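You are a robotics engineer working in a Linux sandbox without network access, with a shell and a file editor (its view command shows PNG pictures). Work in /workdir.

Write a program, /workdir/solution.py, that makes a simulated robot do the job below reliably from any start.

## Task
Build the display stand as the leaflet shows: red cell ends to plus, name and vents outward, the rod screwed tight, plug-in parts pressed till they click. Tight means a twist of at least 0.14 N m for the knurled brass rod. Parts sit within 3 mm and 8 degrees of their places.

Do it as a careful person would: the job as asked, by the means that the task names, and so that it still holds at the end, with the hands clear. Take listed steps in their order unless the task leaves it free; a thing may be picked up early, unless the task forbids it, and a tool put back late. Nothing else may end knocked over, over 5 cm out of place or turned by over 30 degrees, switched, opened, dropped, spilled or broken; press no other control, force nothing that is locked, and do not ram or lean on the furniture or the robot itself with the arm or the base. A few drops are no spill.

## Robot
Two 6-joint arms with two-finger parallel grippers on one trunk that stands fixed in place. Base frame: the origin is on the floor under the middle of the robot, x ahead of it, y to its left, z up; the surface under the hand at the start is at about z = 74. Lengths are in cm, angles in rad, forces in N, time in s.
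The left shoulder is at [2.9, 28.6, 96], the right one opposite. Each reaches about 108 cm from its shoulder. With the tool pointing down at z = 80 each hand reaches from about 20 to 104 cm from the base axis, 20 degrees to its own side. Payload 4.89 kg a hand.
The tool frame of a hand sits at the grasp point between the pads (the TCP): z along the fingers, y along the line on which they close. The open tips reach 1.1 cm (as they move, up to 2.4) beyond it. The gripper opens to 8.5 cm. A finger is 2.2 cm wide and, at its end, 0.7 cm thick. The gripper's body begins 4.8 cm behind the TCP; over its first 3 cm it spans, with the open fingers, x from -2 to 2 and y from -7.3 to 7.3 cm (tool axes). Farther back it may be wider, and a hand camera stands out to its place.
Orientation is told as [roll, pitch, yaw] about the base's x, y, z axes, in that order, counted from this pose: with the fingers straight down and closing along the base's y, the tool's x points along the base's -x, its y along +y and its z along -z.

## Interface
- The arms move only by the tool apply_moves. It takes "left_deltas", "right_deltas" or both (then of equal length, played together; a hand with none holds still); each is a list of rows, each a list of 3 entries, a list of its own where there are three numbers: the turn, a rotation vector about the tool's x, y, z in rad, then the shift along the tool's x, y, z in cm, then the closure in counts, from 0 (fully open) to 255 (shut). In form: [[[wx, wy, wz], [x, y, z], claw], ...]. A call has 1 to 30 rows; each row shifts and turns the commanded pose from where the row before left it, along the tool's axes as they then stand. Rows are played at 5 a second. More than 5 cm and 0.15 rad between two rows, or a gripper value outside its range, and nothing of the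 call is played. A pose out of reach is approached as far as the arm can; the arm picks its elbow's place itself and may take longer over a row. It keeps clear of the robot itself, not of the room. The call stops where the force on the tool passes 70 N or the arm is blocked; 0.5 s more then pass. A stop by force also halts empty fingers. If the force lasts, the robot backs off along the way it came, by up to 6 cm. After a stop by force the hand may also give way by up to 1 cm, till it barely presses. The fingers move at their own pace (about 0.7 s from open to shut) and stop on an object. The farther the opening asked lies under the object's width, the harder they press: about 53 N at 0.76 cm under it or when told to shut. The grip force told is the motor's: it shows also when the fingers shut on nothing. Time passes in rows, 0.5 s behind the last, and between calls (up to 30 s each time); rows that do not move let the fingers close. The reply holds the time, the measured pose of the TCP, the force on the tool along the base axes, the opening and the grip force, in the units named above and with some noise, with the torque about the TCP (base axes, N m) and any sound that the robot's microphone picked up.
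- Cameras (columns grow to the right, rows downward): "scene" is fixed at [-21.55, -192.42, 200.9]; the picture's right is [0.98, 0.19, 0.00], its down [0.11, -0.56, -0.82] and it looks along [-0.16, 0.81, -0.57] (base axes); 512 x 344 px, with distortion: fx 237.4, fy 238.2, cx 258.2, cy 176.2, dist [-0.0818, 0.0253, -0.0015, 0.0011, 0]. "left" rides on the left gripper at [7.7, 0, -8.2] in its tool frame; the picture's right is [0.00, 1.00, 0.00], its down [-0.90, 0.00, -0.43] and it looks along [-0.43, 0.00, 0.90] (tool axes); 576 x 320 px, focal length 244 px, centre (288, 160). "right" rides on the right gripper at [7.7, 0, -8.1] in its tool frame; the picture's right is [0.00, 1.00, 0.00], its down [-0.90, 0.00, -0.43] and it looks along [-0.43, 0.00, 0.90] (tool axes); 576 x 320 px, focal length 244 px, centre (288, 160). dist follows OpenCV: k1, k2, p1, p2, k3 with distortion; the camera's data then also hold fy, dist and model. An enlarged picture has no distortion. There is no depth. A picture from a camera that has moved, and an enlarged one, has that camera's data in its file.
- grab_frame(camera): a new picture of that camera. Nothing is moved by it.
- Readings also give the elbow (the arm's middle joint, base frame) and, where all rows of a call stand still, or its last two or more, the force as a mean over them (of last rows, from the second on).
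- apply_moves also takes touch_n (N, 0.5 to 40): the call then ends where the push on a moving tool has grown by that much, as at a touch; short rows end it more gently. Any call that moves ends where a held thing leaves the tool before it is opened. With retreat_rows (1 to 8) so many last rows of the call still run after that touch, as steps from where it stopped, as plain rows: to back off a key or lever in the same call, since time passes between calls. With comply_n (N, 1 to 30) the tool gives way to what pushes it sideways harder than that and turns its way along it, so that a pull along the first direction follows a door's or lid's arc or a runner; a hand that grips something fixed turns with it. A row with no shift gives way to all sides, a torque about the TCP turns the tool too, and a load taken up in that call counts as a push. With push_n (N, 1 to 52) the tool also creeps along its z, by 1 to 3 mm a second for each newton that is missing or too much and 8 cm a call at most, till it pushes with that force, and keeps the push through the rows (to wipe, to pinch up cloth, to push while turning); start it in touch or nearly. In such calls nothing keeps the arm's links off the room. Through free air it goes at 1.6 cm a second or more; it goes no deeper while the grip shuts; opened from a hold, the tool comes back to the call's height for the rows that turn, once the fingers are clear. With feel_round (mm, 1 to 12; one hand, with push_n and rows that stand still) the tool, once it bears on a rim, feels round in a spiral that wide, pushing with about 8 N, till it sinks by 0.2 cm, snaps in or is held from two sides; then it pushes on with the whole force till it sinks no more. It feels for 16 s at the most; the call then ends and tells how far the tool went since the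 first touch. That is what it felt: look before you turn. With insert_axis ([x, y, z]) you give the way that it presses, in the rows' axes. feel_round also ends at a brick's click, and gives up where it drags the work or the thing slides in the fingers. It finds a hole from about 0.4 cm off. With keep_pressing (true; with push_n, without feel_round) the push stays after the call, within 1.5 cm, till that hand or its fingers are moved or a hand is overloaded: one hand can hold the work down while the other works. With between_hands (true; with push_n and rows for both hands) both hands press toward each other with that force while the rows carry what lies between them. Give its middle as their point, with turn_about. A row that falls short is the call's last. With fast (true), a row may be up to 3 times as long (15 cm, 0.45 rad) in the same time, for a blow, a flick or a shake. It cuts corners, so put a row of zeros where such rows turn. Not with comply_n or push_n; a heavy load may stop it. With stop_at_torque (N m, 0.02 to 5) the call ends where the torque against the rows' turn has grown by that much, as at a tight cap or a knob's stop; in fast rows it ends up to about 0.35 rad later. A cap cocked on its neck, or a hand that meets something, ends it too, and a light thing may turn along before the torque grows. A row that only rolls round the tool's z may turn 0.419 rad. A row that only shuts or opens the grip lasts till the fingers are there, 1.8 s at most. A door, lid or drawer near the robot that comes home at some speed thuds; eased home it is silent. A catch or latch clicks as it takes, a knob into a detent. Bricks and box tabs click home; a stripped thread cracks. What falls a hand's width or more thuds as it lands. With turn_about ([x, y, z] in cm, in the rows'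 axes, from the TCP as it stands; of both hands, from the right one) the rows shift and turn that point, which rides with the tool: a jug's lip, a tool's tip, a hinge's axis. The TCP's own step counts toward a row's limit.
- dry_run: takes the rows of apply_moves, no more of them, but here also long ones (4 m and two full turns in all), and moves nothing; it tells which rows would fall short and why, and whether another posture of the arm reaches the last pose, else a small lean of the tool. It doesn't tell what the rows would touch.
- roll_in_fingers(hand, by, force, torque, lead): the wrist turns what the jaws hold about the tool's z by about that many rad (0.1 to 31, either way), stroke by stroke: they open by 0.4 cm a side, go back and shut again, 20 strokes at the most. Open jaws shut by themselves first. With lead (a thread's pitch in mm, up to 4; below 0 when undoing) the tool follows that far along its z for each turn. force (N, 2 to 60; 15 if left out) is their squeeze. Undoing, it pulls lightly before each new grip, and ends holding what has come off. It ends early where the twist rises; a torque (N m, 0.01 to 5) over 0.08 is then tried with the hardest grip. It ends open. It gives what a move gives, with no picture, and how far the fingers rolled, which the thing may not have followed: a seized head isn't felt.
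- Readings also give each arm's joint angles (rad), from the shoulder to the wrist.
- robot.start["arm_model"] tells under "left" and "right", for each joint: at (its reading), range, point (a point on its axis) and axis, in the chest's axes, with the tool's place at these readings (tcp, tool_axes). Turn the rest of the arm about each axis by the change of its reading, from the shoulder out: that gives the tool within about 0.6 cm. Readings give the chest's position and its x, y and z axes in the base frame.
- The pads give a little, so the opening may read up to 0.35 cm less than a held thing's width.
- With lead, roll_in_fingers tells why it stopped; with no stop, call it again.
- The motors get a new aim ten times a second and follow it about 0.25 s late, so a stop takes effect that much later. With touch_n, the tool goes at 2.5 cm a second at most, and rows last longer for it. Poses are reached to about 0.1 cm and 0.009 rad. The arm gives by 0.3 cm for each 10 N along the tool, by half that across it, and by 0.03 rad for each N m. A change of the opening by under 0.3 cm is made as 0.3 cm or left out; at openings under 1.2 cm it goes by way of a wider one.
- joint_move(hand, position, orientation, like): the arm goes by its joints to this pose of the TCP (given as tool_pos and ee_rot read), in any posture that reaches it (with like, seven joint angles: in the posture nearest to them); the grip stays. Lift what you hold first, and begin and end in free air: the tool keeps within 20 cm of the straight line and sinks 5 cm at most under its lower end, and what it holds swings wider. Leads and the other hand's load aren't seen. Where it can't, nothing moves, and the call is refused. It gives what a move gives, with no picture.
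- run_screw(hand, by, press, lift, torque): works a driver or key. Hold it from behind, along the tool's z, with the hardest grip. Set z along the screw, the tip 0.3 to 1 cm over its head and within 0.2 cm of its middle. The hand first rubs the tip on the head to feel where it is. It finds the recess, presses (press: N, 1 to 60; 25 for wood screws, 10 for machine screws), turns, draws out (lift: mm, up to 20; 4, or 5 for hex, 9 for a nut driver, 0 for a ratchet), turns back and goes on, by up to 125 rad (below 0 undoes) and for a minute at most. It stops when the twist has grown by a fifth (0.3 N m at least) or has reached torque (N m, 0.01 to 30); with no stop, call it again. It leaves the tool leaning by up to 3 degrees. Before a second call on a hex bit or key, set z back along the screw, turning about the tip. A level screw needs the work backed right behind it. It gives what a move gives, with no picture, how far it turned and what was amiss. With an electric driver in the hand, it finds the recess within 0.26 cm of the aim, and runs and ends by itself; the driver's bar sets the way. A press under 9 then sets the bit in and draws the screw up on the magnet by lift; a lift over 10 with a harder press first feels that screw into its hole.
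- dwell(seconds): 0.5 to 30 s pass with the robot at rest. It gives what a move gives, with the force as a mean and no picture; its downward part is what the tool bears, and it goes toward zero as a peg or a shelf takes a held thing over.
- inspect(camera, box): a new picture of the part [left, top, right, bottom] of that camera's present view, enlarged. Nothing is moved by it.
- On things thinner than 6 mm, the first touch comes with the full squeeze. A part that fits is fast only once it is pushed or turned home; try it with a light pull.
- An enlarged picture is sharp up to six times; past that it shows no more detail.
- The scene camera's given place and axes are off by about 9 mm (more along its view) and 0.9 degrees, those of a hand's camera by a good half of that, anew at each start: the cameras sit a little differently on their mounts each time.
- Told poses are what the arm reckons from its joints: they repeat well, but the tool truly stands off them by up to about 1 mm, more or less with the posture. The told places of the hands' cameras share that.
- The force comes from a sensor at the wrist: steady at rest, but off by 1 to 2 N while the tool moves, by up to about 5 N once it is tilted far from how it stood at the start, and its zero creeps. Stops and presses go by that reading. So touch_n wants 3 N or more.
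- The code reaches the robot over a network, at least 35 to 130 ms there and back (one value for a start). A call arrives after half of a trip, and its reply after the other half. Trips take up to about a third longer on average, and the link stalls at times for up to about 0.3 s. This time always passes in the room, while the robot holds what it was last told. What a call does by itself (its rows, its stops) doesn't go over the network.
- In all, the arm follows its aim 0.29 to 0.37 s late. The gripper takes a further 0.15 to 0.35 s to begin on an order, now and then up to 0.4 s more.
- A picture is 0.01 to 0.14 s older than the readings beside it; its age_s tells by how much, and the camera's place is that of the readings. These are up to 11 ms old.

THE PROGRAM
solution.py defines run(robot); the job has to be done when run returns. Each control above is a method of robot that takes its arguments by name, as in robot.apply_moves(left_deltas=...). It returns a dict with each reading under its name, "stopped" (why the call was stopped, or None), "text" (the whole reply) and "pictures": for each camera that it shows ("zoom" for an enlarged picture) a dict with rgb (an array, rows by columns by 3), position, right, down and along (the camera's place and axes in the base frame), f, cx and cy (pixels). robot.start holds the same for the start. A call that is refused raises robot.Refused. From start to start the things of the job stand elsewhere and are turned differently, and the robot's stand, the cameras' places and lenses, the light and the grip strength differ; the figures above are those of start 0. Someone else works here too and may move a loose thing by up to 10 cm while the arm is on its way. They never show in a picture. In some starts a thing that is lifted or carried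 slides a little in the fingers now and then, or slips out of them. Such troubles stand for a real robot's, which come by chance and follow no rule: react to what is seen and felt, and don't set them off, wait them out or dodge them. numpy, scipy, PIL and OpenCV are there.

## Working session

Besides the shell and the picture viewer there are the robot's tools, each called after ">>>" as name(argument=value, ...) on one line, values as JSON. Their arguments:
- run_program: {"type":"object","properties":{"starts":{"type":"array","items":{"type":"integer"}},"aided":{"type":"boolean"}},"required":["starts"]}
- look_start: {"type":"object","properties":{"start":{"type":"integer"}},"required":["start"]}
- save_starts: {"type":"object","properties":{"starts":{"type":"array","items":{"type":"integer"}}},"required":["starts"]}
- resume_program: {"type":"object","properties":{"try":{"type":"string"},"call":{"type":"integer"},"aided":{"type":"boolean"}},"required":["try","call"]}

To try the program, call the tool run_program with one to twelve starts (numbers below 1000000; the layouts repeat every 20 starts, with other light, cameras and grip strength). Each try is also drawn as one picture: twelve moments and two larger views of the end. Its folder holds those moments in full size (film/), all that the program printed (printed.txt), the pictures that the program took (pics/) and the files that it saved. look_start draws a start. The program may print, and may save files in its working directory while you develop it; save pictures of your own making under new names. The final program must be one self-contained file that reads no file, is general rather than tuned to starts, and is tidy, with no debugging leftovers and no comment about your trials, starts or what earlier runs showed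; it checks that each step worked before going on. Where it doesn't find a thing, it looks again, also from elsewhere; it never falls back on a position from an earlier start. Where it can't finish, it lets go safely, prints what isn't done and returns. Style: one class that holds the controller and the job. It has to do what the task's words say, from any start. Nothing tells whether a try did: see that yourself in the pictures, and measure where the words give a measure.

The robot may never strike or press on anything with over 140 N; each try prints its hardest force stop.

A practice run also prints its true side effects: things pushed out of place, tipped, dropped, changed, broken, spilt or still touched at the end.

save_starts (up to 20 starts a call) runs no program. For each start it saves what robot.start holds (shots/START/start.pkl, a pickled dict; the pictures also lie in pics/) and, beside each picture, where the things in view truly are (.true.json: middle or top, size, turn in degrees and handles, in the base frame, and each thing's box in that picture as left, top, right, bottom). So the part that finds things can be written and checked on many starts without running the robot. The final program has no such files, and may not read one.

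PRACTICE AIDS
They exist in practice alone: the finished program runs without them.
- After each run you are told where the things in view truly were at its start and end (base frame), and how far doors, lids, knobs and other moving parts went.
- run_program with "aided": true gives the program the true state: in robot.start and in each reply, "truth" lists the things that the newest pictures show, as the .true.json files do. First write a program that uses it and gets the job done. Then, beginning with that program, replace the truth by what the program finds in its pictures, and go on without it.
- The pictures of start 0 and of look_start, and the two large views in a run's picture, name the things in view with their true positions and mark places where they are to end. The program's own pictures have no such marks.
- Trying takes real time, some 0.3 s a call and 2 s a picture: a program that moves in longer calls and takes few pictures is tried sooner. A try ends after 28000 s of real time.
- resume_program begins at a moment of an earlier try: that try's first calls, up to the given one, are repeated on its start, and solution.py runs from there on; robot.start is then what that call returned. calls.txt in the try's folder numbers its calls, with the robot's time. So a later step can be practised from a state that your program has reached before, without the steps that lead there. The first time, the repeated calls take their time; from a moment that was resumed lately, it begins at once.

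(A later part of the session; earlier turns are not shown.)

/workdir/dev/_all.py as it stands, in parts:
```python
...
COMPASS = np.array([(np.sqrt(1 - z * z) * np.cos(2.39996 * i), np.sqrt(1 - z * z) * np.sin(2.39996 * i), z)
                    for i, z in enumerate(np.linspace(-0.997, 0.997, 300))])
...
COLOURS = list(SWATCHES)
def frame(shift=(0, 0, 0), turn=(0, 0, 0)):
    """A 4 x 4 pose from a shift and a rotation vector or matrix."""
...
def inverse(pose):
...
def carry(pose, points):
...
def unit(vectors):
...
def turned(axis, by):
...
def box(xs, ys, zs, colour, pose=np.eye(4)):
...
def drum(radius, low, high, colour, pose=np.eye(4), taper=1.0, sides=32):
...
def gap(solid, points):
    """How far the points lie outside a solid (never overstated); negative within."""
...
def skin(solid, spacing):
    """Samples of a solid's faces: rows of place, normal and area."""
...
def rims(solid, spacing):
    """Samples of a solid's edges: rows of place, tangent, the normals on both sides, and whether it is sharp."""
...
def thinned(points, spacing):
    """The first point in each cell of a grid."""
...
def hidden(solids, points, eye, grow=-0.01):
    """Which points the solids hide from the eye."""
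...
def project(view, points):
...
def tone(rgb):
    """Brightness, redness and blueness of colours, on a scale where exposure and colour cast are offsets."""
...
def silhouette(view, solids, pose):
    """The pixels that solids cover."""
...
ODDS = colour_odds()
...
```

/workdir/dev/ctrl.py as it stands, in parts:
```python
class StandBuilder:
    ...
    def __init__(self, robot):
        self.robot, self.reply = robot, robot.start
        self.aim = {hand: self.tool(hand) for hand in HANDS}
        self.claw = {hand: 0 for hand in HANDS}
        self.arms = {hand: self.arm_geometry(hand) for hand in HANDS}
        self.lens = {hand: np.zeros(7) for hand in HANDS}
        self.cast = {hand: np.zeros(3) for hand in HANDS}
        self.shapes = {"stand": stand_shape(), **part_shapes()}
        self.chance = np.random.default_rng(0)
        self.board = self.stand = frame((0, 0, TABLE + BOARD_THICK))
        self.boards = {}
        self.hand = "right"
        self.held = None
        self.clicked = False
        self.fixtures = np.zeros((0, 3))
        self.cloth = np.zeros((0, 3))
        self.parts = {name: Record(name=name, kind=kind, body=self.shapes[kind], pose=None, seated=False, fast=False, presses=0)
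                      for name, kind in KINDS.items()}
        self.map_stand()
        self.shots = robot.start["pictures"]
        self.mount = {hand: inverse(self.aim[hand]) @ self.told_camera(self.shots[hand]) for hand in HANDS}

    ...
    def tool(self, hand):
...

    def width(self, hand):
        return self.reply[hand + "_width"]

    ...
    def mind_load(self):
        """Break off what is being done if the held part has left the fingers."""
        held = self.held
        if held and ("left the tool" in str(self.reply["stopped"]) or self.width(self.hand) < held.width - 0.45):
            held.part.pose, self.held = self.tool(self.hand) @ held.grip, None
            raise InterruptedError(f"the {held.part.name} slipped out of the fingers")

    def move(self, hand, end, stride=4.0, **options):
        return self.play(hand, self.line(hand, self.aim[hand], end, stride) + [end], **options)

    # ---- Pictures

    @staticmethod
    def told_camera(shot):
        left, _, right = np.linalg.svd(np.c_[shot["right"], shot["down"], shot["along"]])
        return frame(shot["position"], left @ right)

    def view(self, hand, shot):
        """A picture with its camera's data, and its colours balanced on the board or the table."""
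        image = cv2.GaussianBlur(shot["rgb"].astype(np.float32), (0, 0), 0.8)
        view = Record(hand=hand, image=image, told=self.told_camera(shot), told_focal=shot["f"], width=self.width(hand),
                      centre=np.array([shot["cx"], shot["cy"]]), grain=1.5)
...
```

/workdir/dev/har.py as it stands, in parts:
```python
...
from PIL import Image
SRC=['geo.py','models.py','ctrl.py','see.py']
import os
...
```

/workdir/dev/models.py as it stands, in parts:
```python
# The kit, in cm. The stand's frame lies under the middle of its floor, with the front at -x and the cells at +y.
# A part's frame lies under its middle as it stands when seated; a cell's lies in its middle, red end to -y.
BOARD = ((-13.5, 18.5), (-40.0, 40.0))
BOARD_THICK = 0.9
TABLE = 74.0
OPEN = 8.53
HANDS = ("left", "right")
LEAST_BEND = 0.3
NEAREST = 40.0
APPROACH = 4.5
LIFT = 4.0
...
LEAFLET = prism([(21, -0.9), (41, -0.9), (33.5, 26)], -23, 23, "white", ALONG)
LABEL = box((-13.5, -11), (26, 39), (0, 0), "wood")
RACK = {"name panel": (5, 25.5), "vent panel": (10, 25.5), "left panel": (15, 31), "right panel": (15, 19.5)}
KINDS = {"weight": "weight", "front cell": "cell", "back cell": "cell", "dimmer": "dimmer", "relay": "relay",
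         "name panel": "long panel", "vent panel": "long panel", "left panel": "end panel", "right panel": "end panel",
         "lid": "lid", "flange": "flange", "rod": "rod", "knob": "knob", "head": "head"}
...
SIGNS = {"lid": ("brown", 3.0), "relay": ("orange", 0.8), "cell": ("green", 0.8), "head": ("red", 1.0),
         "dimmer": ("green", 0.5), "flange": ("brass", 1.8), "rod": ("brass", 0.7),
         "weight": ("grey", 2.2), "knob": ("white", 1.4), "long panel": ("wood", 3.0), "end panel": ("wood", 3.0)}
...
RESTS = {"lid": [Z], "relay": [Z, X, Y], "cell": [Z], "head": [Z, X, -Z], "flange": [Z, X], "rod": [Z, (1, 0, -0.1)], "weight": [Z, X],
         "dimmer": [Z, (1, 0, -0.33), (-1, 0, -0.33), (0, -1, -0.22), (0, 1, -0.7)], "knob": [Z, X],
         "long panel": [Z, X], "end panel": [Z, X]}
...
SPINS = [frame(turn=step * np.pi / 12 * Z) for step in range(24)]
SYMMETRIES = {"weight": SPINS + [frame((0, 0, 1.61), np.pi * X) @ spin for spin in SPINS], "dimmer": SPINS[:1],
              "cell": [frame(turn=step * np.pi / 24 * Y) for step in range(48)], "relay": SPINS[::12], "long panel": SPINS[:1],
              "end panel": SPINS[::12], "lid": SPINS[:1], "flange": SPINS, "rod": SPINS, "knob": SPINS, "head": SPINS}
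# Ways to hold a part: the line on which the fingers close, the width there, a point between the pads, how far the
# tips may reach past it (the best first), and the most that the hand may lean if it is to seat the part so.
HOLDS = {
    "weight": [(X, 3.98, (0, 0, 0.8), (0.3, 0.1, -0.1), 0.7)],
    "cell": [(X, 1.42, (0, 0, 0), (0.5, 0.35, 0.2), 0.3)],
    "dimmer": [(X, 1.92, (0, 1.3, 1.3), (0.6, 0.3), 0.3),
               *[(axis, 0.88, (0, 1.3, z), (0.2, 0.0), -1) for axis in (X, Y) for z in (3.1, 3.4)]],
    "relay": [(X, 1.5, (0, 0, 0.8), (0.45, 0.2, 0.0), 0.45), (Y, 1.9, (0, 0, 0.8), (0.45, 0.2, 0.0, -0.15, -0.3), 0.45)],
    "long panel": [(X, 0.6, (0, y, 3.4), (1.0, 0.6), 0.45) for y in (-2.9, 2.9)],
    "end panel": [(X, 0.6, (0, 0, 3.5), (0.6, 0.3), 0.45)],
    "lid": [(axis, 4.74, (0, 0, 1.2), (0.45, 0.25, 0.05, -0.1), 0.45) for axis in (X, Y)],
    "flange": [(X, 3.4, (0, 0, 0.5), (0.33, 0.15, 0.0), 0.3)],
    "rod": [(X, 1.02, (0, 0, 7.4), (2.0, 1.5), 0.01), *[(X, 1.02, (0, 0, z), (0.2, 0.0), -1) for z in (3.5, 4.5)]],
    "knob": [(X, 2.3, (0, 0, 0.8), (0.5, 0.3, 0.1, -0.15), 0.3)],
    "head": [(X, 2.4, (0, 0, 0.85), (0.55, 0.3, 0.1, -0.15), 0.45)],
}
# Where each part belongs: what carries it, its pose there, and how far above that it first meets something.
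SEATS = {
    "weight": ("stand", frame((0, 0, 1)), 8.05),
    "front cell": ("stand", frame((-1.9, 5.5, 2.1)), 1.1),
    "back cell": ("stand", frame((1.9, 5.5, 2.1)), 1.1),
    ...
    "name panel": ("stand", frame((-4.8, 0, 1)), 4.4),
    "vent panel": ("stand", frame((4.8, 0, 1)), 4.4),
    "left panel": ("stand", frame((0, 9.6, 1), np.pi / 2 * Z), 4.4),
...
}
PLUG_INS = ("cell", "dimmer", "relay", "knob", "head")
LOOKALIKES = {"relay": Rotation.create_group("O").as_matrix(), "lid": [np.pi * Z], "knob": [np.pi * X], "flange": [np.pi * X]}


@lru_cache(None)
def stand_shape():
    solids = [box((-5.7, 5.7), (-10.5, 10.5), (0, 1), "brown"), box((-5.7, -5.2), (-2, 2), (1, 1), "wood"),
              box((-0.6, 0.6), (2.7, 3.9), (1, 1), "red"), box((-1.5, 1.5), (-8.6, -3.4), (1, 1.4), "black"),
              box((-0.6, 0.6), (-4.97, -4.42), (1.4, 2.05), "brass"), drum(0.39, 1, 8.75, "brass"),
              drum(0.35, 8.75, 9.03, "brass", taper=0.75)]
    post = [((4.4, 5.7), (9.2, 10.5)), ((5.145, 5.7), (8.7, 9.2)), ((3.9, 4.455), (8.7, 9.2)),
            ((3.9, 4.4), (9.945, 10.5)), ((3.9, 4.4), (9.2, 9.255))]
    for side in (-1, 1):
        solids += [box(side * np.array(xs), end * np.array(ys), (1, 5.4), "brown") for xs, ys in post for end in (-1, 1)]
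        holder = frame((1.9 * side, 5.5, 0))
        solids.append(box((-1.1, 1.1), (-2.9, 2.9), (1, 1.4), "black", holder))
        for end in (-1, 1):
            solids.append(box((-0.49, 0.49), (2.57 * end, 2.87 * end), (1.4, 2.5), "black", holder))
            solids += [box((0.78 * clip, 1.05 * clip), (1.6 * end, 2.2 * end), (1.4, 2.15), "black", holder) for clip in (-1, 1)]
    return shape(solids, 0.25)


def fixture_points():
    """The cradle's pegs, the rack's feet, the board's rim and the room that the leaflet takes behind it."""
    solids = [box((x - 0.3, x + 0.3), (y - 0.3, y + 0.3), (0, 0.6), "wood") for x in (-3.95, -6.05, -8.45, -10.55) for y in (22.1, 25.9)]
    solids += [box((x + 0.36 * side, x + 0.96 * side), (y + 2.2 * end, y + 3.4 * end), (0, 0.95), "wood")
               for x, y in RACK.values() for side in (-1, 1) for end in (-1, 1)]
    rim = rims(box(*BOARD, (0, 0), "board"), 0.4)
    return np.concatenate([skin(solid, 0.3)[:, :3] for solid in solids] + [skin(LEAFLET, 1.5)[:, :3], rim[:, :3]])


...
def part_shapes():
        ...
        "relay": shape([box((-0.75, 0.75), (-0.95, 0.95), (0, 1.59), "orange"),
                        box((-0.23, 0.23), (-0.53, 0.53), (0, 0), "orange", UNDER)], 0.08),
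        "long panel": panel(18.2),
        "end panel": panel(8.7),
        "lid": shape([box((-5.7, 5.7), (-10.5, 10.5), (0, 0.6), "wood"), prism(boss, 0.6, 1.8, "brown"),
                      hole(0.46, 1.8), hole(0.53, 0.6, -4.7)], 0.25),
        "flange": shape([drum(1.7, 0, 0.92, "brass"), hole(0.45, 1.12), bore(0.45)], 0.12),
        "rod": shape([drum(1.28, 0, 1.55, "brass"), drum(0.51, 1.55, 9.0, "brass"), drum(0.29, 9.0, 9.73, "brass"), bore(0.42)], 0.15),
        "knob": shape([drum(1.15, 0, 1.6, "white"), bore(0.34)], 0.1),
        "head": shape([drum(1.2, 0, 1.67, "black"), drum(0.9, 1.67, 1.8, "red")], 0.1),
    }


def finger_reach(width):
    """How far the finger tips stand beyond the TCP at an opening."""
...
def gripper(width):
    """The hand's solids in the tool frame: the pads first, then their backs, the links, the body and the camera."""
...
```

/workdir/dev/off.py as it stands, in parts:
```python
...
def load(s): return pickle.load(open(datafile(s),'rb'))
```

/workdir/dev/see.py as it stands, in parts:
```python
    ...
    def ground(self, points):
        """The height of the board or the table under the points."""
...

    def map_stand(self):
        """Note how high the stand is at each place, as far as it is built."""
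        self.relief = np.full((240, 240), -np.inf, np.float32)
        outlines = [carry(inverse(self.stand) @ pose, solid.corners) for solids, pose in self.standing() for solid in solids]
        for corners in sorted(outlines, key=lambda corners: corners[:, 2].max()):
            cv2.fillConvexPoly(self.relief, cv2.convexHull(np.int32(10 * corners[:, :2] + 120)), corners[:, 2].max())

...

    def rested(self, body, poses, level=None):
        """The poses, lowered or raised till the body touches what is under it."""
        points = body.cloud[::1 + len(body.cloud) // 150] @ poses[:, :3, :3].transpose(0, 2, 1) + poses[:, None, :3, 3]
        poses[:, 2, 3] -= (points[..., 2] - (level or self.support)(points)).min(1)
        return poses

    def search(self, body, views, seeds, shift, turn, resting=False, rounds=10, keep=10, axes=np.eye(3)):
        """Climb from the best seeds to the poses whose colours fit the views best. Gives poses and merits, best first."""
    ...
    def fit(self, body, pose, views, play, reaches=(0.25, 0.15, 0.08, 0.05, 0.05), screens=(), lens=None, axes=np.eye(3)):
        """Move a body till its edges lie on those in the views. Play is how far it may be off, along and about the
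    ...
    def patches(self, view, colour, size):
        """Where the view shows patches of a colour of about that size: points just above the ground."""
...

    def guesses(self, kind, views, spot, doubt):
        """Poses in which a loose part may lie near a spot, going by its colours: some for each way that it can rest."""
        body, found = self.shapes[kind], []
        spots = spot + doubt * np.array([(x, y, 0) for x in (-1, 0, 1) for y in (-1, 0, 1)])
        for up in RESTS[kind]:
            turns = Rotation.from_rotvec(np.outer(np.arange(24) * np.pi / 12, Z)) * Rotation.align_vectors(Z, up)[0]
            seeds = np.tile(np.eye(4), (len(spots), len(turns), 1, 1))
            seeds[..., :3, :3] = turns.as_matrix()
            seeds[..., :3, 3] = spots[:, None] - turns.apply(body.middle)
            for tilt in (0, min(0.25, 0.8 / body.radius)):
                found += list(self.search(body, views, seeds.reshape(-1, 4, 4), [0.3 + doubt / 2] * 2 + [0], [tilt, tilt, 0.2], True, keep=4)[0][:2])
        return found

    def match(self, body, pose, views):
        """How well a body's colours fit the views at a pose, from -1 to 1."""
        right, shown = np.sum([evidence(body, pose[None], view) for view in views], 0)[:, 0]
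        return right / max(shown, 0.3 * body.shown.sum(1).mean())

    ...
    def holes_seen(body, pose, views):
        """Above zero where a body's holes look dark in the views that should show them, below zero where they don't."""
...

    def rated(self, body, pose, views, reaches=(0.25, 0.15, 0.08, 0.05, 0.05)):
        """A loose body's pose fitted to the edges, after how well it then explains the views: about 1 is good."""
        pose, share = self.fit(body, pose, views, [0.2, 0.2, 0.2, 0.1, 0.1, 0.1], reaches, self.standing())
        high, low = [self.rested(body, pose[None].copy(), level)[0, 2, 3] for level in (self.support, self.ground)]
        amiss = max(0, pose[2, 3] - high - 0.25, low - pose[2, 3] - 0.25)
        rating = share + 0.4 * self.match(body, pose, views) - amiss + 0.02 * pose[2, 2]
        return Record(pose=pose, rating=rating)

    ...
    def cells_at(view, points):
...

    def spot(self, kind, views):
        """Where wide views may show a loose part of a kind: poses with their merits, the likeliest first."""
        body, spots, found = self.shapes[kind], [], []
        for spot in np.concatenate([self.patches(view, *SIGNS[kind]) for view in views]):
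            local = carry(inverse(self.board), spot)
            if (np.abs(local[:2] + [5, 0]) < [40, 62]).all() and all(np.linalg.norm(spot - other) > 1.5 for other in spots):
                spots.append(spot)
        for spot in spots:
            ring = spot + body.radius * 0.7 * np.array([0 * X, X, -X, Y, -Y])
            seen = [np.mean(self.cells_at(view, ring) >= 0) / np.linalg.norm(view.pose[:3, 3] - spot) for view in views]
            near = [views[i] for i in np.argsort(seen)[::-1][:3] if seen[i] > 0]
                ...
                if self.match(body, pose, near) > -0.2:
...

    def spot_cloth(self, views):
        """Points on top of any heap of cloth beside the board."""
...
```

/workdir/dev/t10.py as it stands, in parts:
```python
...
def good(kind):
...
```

View /workdir/pics/v.png

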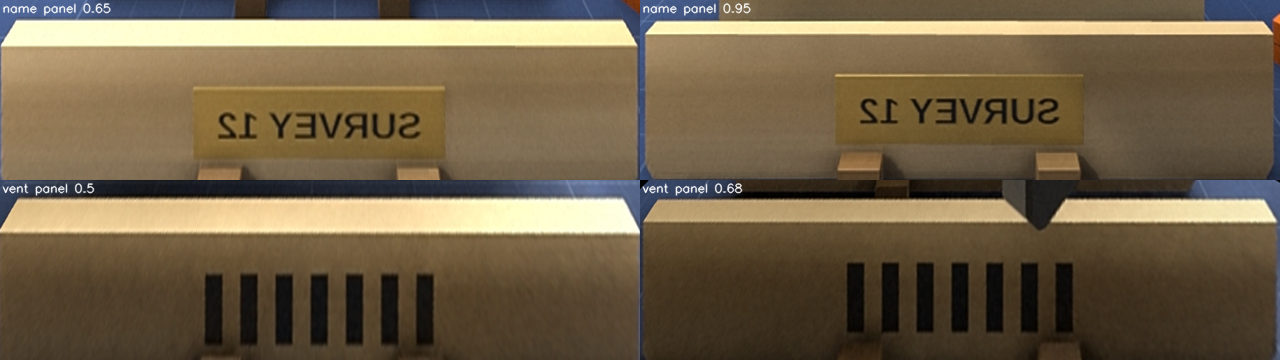

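```bash
cd /workdir/dev; mkdir -p bak5 && cp *.py bak5/; python3 - <<'EOF'
import re
def sub(f, a, b, n=1):
    s=open(f).read(); assert s.count(a)>=1, (f,a); assert n==0 or s.count(a)==n, (f,a,s.count(a)); open(f,'w').write(s.replace(a,b))
m='models.py'
sub(m,'HANDS = ("left", "right")\n','HANDS = ("left", "right")\nOTHER = {"left": "right", "right": "left"}\nSIDE = {"left": 1, "right": -1}\n')
sub(m,'RACK = {"name panel": (5, 25.5), "vent panel": (10, 25.5), "left panel": (15, 31), "right panel": (15, 19.5)}',
 'RACK = {"name panel": frame((5, 25.5, 0)), "vent panel": frame((10, 25.5, 0), np.pi * Z),\n        "left panel": frame((15, 31, 0)), "right panel": frame((15, 19.5, 0))}')
sub(m,"# A part's frame lies under its middle as it stands when seated; a cell's lies in its middle, red end to -y.\n",
 "# A part's frame lies under its middle as it stands when seated; a cell's lies in its middle, red end to -y.\n# A long panel bears its name or its vents on the face at -x.\n")
sub(m,'SYMMETRIES = {"weight"','FLIPS = [*SPINS[::12], frame((0, 0, 4.4), np.pi * X), frame((0, 0, 4.4), np.pi * Y)]\nSYMMETRIES = {"weight"')
sub(m,'"end panel": SPINS[::12], "lid"','"end panel": FLIPS, "lid"')
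s=open(m).read()
a=s.index('HOLDS = {'); b=s.index('# Where each part belongs')
s=s[:a]+'''HOLDS = {
    "weight": [(X, 3.98, (0, 0, 0.8), (0.3, 0.1, -0.1), 0.7)],
    "cell": [(X, 1.42, (0, 0, 0), (0.5, 0.35, 0.2), 0.3), *[(X, 1.42, (0, y, 0), (0.5, 0.25), -1) for y in (-2, 2)],
             (Y, 4.8, (0.65, 0, 0), (0.4, 0.1), -1)],
    "dimmer": [(X, 1.92, (0, 1.3, 1.3), (0.6, 0.3), 0.3), (Y, 1.78, (0, 1.3, 1.4), (0.6, 0.35, 0.1), 0.3),
               *[(axis, 0.88, (0, 1.3, z), (0.35,), -1) for axis in (X, Y) for z in (3.1, 3.4)]],
    "relay": [(X, 1.5, (0, 0, 0.8), (0.45, 0.2, 0.0), 0.45), (Y, 1.9, (0, 0, 0.8), (0.45, 0.2, 0.0, -0.15, -0.3), 0.45)],
    "long panel": [*[(X, 0.6, (0, y, 3.4), (1.0, 0.6), 0.45 if abs(y) < 3 else -1) for y in (-2.9, 2.9, -6.5, 6.5)],
                   *[(Z, 4.4, (0, y, 2.2), (0.6, 0.15), -1) for y in (-4, 4, -7.5, 7.5)]],
    "end panel": [*[(X, 0.6, (0, y, 3.5), (0.6, 0.3), 0.45) for y in (0, -1.5, 1.5)],
                  *[(Z, 4.4, (0, y, 2.2), (0.6, 0.15), -1) for y in (-3.2, 3.2)]],
    "lid": [(axis, 4.74, (0, 0, 1.2), (0.45, 0.25, 0.05, -0.1), 0.45) for axis in (X, Y)],
    "flange": [(X, 3.4, (0, 0, 0.5), (0.33, 0.15, 0.0), 0.3)],
    "rod": [(X, 1.02, (0, 0, 7.4), (2.0, 1.5), 0.01), *[(X, 1.02, (0, 0, z), (0.35, 0.2, 0.05), -1) for z in (3.5, 4.5)]],
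    "knob": [(X, 2.34, (0, 0, 0.8), (0.5, 0.3, 0.1, -0.15), 0.3)],
    "head": [(X, 2.4, (0, 0, 0.85), (0.55, 0.3, 0.1, -0.15), 0.45)],
}
'''+s[b:]
open(m,'w').write(s)
sub(m,'"vent panel": ("stand", frame((4.8, 0, 1)), 4.4)','"vent panel": ("stand", frame((4.8, 0, 1), np.pi * Z), 4.4)')
sub(m,'PLUG_INS = ("cell", "dimmer", "relay", "knob", "head")\n','PLUG_INS = ("cell", "dimmer", "relay", "knob", "head")\nPANELS = ("long panel", "end panel")\n')
sub(m,'drum(1.15, 0, 1.6, "white")','drum(1.17, 0, 1.6, "white")')
s=open(m).read()
a=s.index('def fixture_points'); b=s.index('@lru_cache(None)\ndef part_shapes')
s=s[:a]+'''@lru_cache(None)
def fixtures():
    """The pegs of the cells' cradle and the feet of the panels' rack, on the board."""
    pegs = [box((x - 0.3, x + 0.3), (y - 0.3, y + 0.3), (0, 0.6), "wood") for x in (-3.95, -6.05, -8.45, -10.55) for y in (22.1, 25.9)]
    return pegs + [box((0.36 * side, 0.96 * side), (2.2 * end, 3.4 * end), (0, 0.95), "wood", place)
                   for place in RACK.values() for side in (-1, 1) for end in (-1, 1)]


@lru_cache(None)
def board_cloud():
    """Points on the fixtures, on the board's rim and on the room that the leaflet takes behind it."""
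    samples = [skin(solid, 0.3) for solid in fixtures()] + [skin(LEAFLET, 1.5), rims(box(*BOARD, (0, 0), "board"), 0.4)]
    return np.concatenate([rows[:, :3] for rows in samples])


'''+s[b:]
a=s.index('@lru_cache(None)\ndef grasps')
s=s[:a]+'''@lru_cache(None)
def gripper_cloud(width):
    return thinned(np.concatenate([rows[:, :3] for solid in gripper(width) for rows in (rims(solid, 0.4), skin(solid, 0.7))]), 0.4)


@lru_cache(None)
def grasps(kind):
    """Every pose of the tool in a part's frame from which it can be held, the plainest first."""
    found, leans = [], np.radians(np.r_[-180:-70:10, -70:71:5, 80:180:10])
    sides = (1,) if any(np.allclose(turn, SPINS[12]) for turn in SYMMETRIES[kind]) else (1, -1)
    for order, (axis, width, point, bites, most) in enumerate(HOLDS[kind]):
        for (rank, bite), lean, side in product(enumerate(bites), leans, sides):
            along = turned(axis, lean) @ (X if axis is Z else -Z)
            ahead = np.cross(side * axis, along)
            end_unseen = point[1] * ahead[1] < -2
            found.append(Record(pose=frame(point + (bite - finger_reach(width)) * along, np.c_[ahead, side * axis, along]),
                                width=width, seats=abs(lean) <= most,
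                                cost=0.04 * order + 0.12 * rank + 0.5 * abs(np.sin(lean)) + 0.3 * end_unseen))
    return sorted(found, key=lambda grasp: grasp.cost)
'''
open(m,'w').write(s)

c='ctrl.py'
sub(c,'''        self.held = None
        self.clicked = False
        self.fixtures = np.zeros((0, 3))
        self.cloth = np.zeros((0, 3))
        self.parts = {name: Record(name=name, kind=kind, body=self.shapes[kind], pose=None, seated=False, fast=False, presses=0)
                      for name, kind in KINDS.items()}
        self.map_stand()
''','''        self.loads = {hand: None for hand in HANDS}
        self.clicked = False
        self.cloth = np.zeros((0, 3))
        self.parts = {name: Record(name=name, kind=kind, body=self.shapes[kind], pose=None, seated=False, fast=False,
                                   presses=0, misses=[]) for name, kind in KINDS.items()}
        self.map_heights()
''')
sub(c,'''    def width(self, hand):''','''    @property
    def held(self):
        """What the working hand holds: the part, its pose in the tool frame and its width; or None."""
        return self.loads[self.hand]

    def width(self, hand):''')
sub(c,'held.part.pose, self.held = self.tool(self.hand) @ held.grip, None','held.part.pose, self.loads[self.hand] = self.tool(self.hand) @ held.grip, None')

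e='see.py'
s=open(e).read()
a=s.index('    def map_stand'); b=s.index('    def rested')
s=s[:a]+'''    def map_heights(self, but=None):
        """Note for each square millimetre of the table how high the things on it reach, leaving out one part."""
        self.heights = np.full((1400, 1800), -np.inf, np.float32)
        things = [(self.shapes["stand"].solids, self.stand), (fixtures(), self.board)]
        things += [(part.body.solids, part.pose) for part in self.known(but)]
        outlines = [carry(pose, solid.corners) for solids, pose in things for solid in solids]
        for corners in sorted(outlines, key=lambda corners: corners[:, 2].max()):
            cv2.fillConvexPoly(self.heights, cv2.convexHull(np.int32(10 * corners[:, 1::-1] + [900, 0])), corners[:, 2].max())

    def support(self, points):
        """The height of whatever is under the points."""
        cells = np.clip(np.int32(10 * points[..., :2] + [0, 900]), 0, np.subtract(self.heights.shape, 1))
        return np.maximum(self.ground(points), self.heights[cells[..., 0], cells[..., 1]])

    def known(self, but=None):
        """The parts that have been found and are not in the working hand, leaving out one."""
        return [part for part in self.parts.values()
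                if part.pose is not None and part is not but and not (self.held and part is self.held.part)]

    def standing(self, but=None):
        """The solids of the stand and of the parts in it, with their poses."""
        return [(self.shapes["stand"].solids, self.stand)] + [(part.body.solids, part.pose) for part in self.known(but) if part.seated]

'''+s[b:]
a=s.index('    def guesses'); b=s.index('    def match')
s=s[:a]+'''    def guesses(self, part, views, spot, doubt, askew=False):
        """Poses in which a loose part may lie near a spot, going by its colours: flat as it can rest, or else askew."""
        body, found = part.body, []
        spots = spot + doubt * np.array([(x, y, 0) for x in (-1, 0, 1) for y in (-1, 0, 1)])
        for up in askew_ups(part.kind) if askew else RESTS[part.kind]:
            turns = Rotation.from_rotvec(np.outer(np.arange(24) * np.pi / 12, Z)) * Rotation.align_vectors(Z, up)[0]
            seeds = np.tile(np.eye(4), (len(spots), len(turns), 1, 1))
            seeds[..., :3, :3] = turns.as_matrix()
            seeds[..., :3, 3] = spots[:, None] - turns.apply(body.middle)
            for tilt in (0.2,) if askew else (0, min(0.25, 0.8 / body.radius)):
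                shift, turn = [0.3 + doubt / 2] * 2 + [0], [tilt, tilt, 0.2]
                found += list(self.search(body, views, seeds.reshape(-1, 4, 4), shift, turn, True, keep=4)[0][:2])
        return found

'''+s[b:]
a=s.index('    def rated'); b=s.index('    @staticmethod\n    def cells_at')
s=s[:a]+'''    def rated(self, part, pose, views, reaches=(0.25, 0.15, 0.08, 0.05, 0.05)):
        """A loose part's pose fitted to the edges, with how well it then explains the views: about 1 is good."""
        body = part.body
        pose, share = self.fit(body, pose, views, [0.2, 0.2, 0.2, 0.1, 0.1, 0.1], reaches, self.standing())
        high, low = [self.rested(body, pose[None].copy(), level)[0, 2, 3] for level in (self.support, self.ground)]
        amiss = max(0, pose[2, 3] - high - 0.25, low - pose[2, 3] - 0.25)
        mistaken = any(gap(solid, carry(inverse(other.pose) @ pose, body.middle[None]))[0] < 0 for other in self.known(part)
                       for solid in other.body.solids if solid.colour == body.solids[0].colour)
        return Record(pose=pose, rating=share + 0.4 * self.match(body, pose, views) - amiss - mistaken + 0.02 * pose[2, 2])

    def identify(self, part, views, spot, hints=()):
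        """The pose of a loose part from close views, with its rating. Hints are poses that it may have."""
        body, fits = part.body, []
        for askew in (False, True):
            poses = self.guesses(part, views, spot, 0.15 * body.radius, askew) + ([] if askew else list(hints))
            fits += [self.rated(part, pose, views) for pose in poses]
            best = max(fits, key=lambda found: found.rating)
            if not 0.2 < best.rating < 0.9:
                break
        alike = [best.pose @ frame(body.middle, turn) @ frame(-body.middle) for turn in [0 * Z, *LOOKALIKES.get(part.kind, [])]]
        best = max((self.rated(part, pose, views, (0.15, 0.08, 0.05, 0.04)) for pose in alike),
                   key=lambda found: found.rating + self.holes_seen(body, found.pose, views))
        upright = abs(best.pose[2, :3]).argmax()
        up = best.pose[:3, upright] * np.sign(best.pose[2, upright])
        if up[2] > np.cos(min(0.05, 0.15 / body.radius)):
            middle = carry(best.pose, body.middle)
            level = frame(middle, np.cross(up, Z)) @ frame(-middle) @ best.pose
            best.pose = self.fit(body, level, views, [0.1, 0.1, 0.05, 1e-4, 1e-4, 0.05], (0.08, 0.05, 0.04), self.standing())[0]
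        if part.kind in PANELS:
            best.pose = max((best.pose @ flip for flip in FLIPS), key=lambda pose: 0.4 * pose[2, 2] + 0.2 * pose[:3, 1] @ part.pose[:3, 1]
                            + (part.kind == "long panel") * self.marks_seen(pose, views))
        return best

    def marks_seen(self, pose, views):
        """Above zero where the views show letters or vents on a long panel's marked face, or none on its plain one."""
        total = 0.0
        for view in views:
            eye = carry(inverse(pose), view.pose[:3, 3])
            face = np.sign(eye[0])
            band = carry(pose, [(0.3 * face, y, 2.2) for y in np.linspace(-3, 3, 120)])
            seen = self.cells_at(view, band) >= 0
            for solids, place in self.standing():
                seen &= ~hidden(solids, carry(inverse(place), band), carry(inverse(place), view.pose[:3, 3]), 0.1)
            if abs(unit(eye - 2.2 * Z)[0]) > 0.15 and seen.mean() > 0.5:
                column, row = project(view, band[seen]).astype(int).T
                light = tone(view.image[row, column])[:, 0]
                total -= face * np.clip(np.median(np.abs(light[8:] - light[:-8])) / 0.05 - 1, -1, 1)
        return total

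    @staticmethod
    def blank(view, solids, pose, wholly=True):
        """Take solids out of a view: all that they cover, or only what has their colours there."""
        cells = view.tones[1:-1, 1:-1]
        for colour in {solid.colour for solid in solids}:
            covered = silhouette(view, [solid for solid in solids if solid.colour == colour], pose)
            covered = cv2.dilate(covered, np.ones((round(view.focal / 150) | 1,) * 2)) > 0
            cells[covered & (wholly or ODDS[COLOURS.index(colour), cells] > -0.5)] = -1

'''+s[b:]
a=s.index('    def spot(self'); b=s.index('    def spot_cloth')
s=s[:a]+'''    def spot(self, part, views):
        """Where wide views may show a loose part: poses with their ratings, the likeliest first."""
        body, spots, found = part.body, [], []
        for spot in np.concatenate([self.patches(view, *SIGNS[part.kind]) for view in views]):
            local = carry(inverse(self.board), spot)
            if (np.abs(local[:2] + [5, 0]) < [40, 62]).all() and all(np.linalg.norm(spot - other) > 1.5 for other in spots):
                spots.append(spot)
        for spot in spots:
            ring = spot + body.radius * 0.7 * np.array([0 * X, X, -X, Y, -Y])
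            seen = [np.mean(self.cells_at(view, ring) >= 0) / np.linalg.norm(view.pose[:3, 3] - spot) for view in views]
            near = [views[i] for i in np.argsort(seen)[::-1][:3] if seen[i] > 0]
            for pose in self.guesses(part, near, spot, min(1.2, 0.3 * body.radius)) if near else []:
                if self.match(body, pose, near) > -0.2:
                    found.append(self.rated(part, pose, near, (0.4, 0.3, 0.2)))
                    found[-1].rating *= max(np.mean(self.cells_at(view, carry(pose, body.skin)) >= 0) for view in near) ** 0.5
        return sorted(found, key=lambda each: -each.rating)

'''+s[b:]
open(e,'w').write(s)
s=open(m).read()
s+='''

@lru_cache(None)
def askew_ups(kind):
    """Directions all round that may point up when a part lies askew, leaving out those that look like another."""
    turns, ups = np.array(FLIPS if kind in PANELS else SYMMETRIES[kind])[:, :3, :3], []
    for up in COMPASS[::-1]:
        if all((turns @ up @ other).max() < np.cos(0.3 if kind in PANELS else 0.55) for other in ups):
            ups.append(up)
    return ups
'''
open(m,'w').write(s)
EOF
grep -h "fit.refit_host" /workdir/runs/016_start*/log.txt | awk '{print $2,$5}' | sort | awk '{a[$1]=a[$1]" "$2} END{for(k in a) print k,a[k]}' | cut -c1-700
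python3 - <<'EOF'
import pickle,numpy as np
cal=pickle.load(open('/workdir/dev/cal.pkl','rb'))
print([ (tuple(cal[s]['left'][1][:2,3].round(0).astype(int).tolist()), round(float(np.degrees(np.arctan2(cal[s]['left'][1][1,0],cal[s]['left'][1][0,0]))))) for s in cal])
EOF
```

```text
stand  0.00 0.00 0.00 0.00 0.00 0.20 0.23 0.57 0.64 0.67 0.67 0.67 0.68 0.68 0.69 0.69 0.70 0.71 0.72 0.73 0.73 0.73 0.74 0.74 0.74 0.74 0.74 0.75 0.75 0.75 0.75 0.75 0.75 0.75 0.76 0.77 0.77 0.77 0.77 0.77 0.77 0.78 0.78 0.78 0.79 0.79 0.79 0.79 0.79 0.79 0.79 0.79 0.79 0.79 0.80 0.80 0.81 0.81 0.81 0.81 0.81 0.81 0.81 0.82 0.82 0.82 0.82 0.82 0.83 0.83 0.83 0.83 0.83 0.83 0.83 0.83 0.83 0.83 0.84 0.84 0.84 0.84 0.84 0.84 0.85 0.85 0.85 0.85 0.85 0.86 0.86 0.86 0.86 0.86 0.86 0.87 0.87 0.87 0.88 0.89 0.89 0.89 0.89 0.91 0.91 0.91
rod  0.78 0.81 0.85
dimmer  0.56 0.59 0.62 0.63 0.63 0.65 0.66 0.66 0.66 0.66 0.68 0.70 0.70 0.71 0.74 0.75 0.76
[((72, -3), 0), ((67, 2), 0), ((67, -3), 0), ((62, -3), 0), ((62, -8), 0), ((62, 2), 0), ((72, 2), 0), ((57, 7), 0), ((72, -3), 0), ((77, -8), 0), ((67, -3), 0), ((62, -8), 0), ((72, -3), 0), ((62, 2), 0), ((67, -3), 0), ((62, -8), 0), ((77, -3), 0), ((62, -8), 0), ((57, 2), 0), ((77, -13), 0)]
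```

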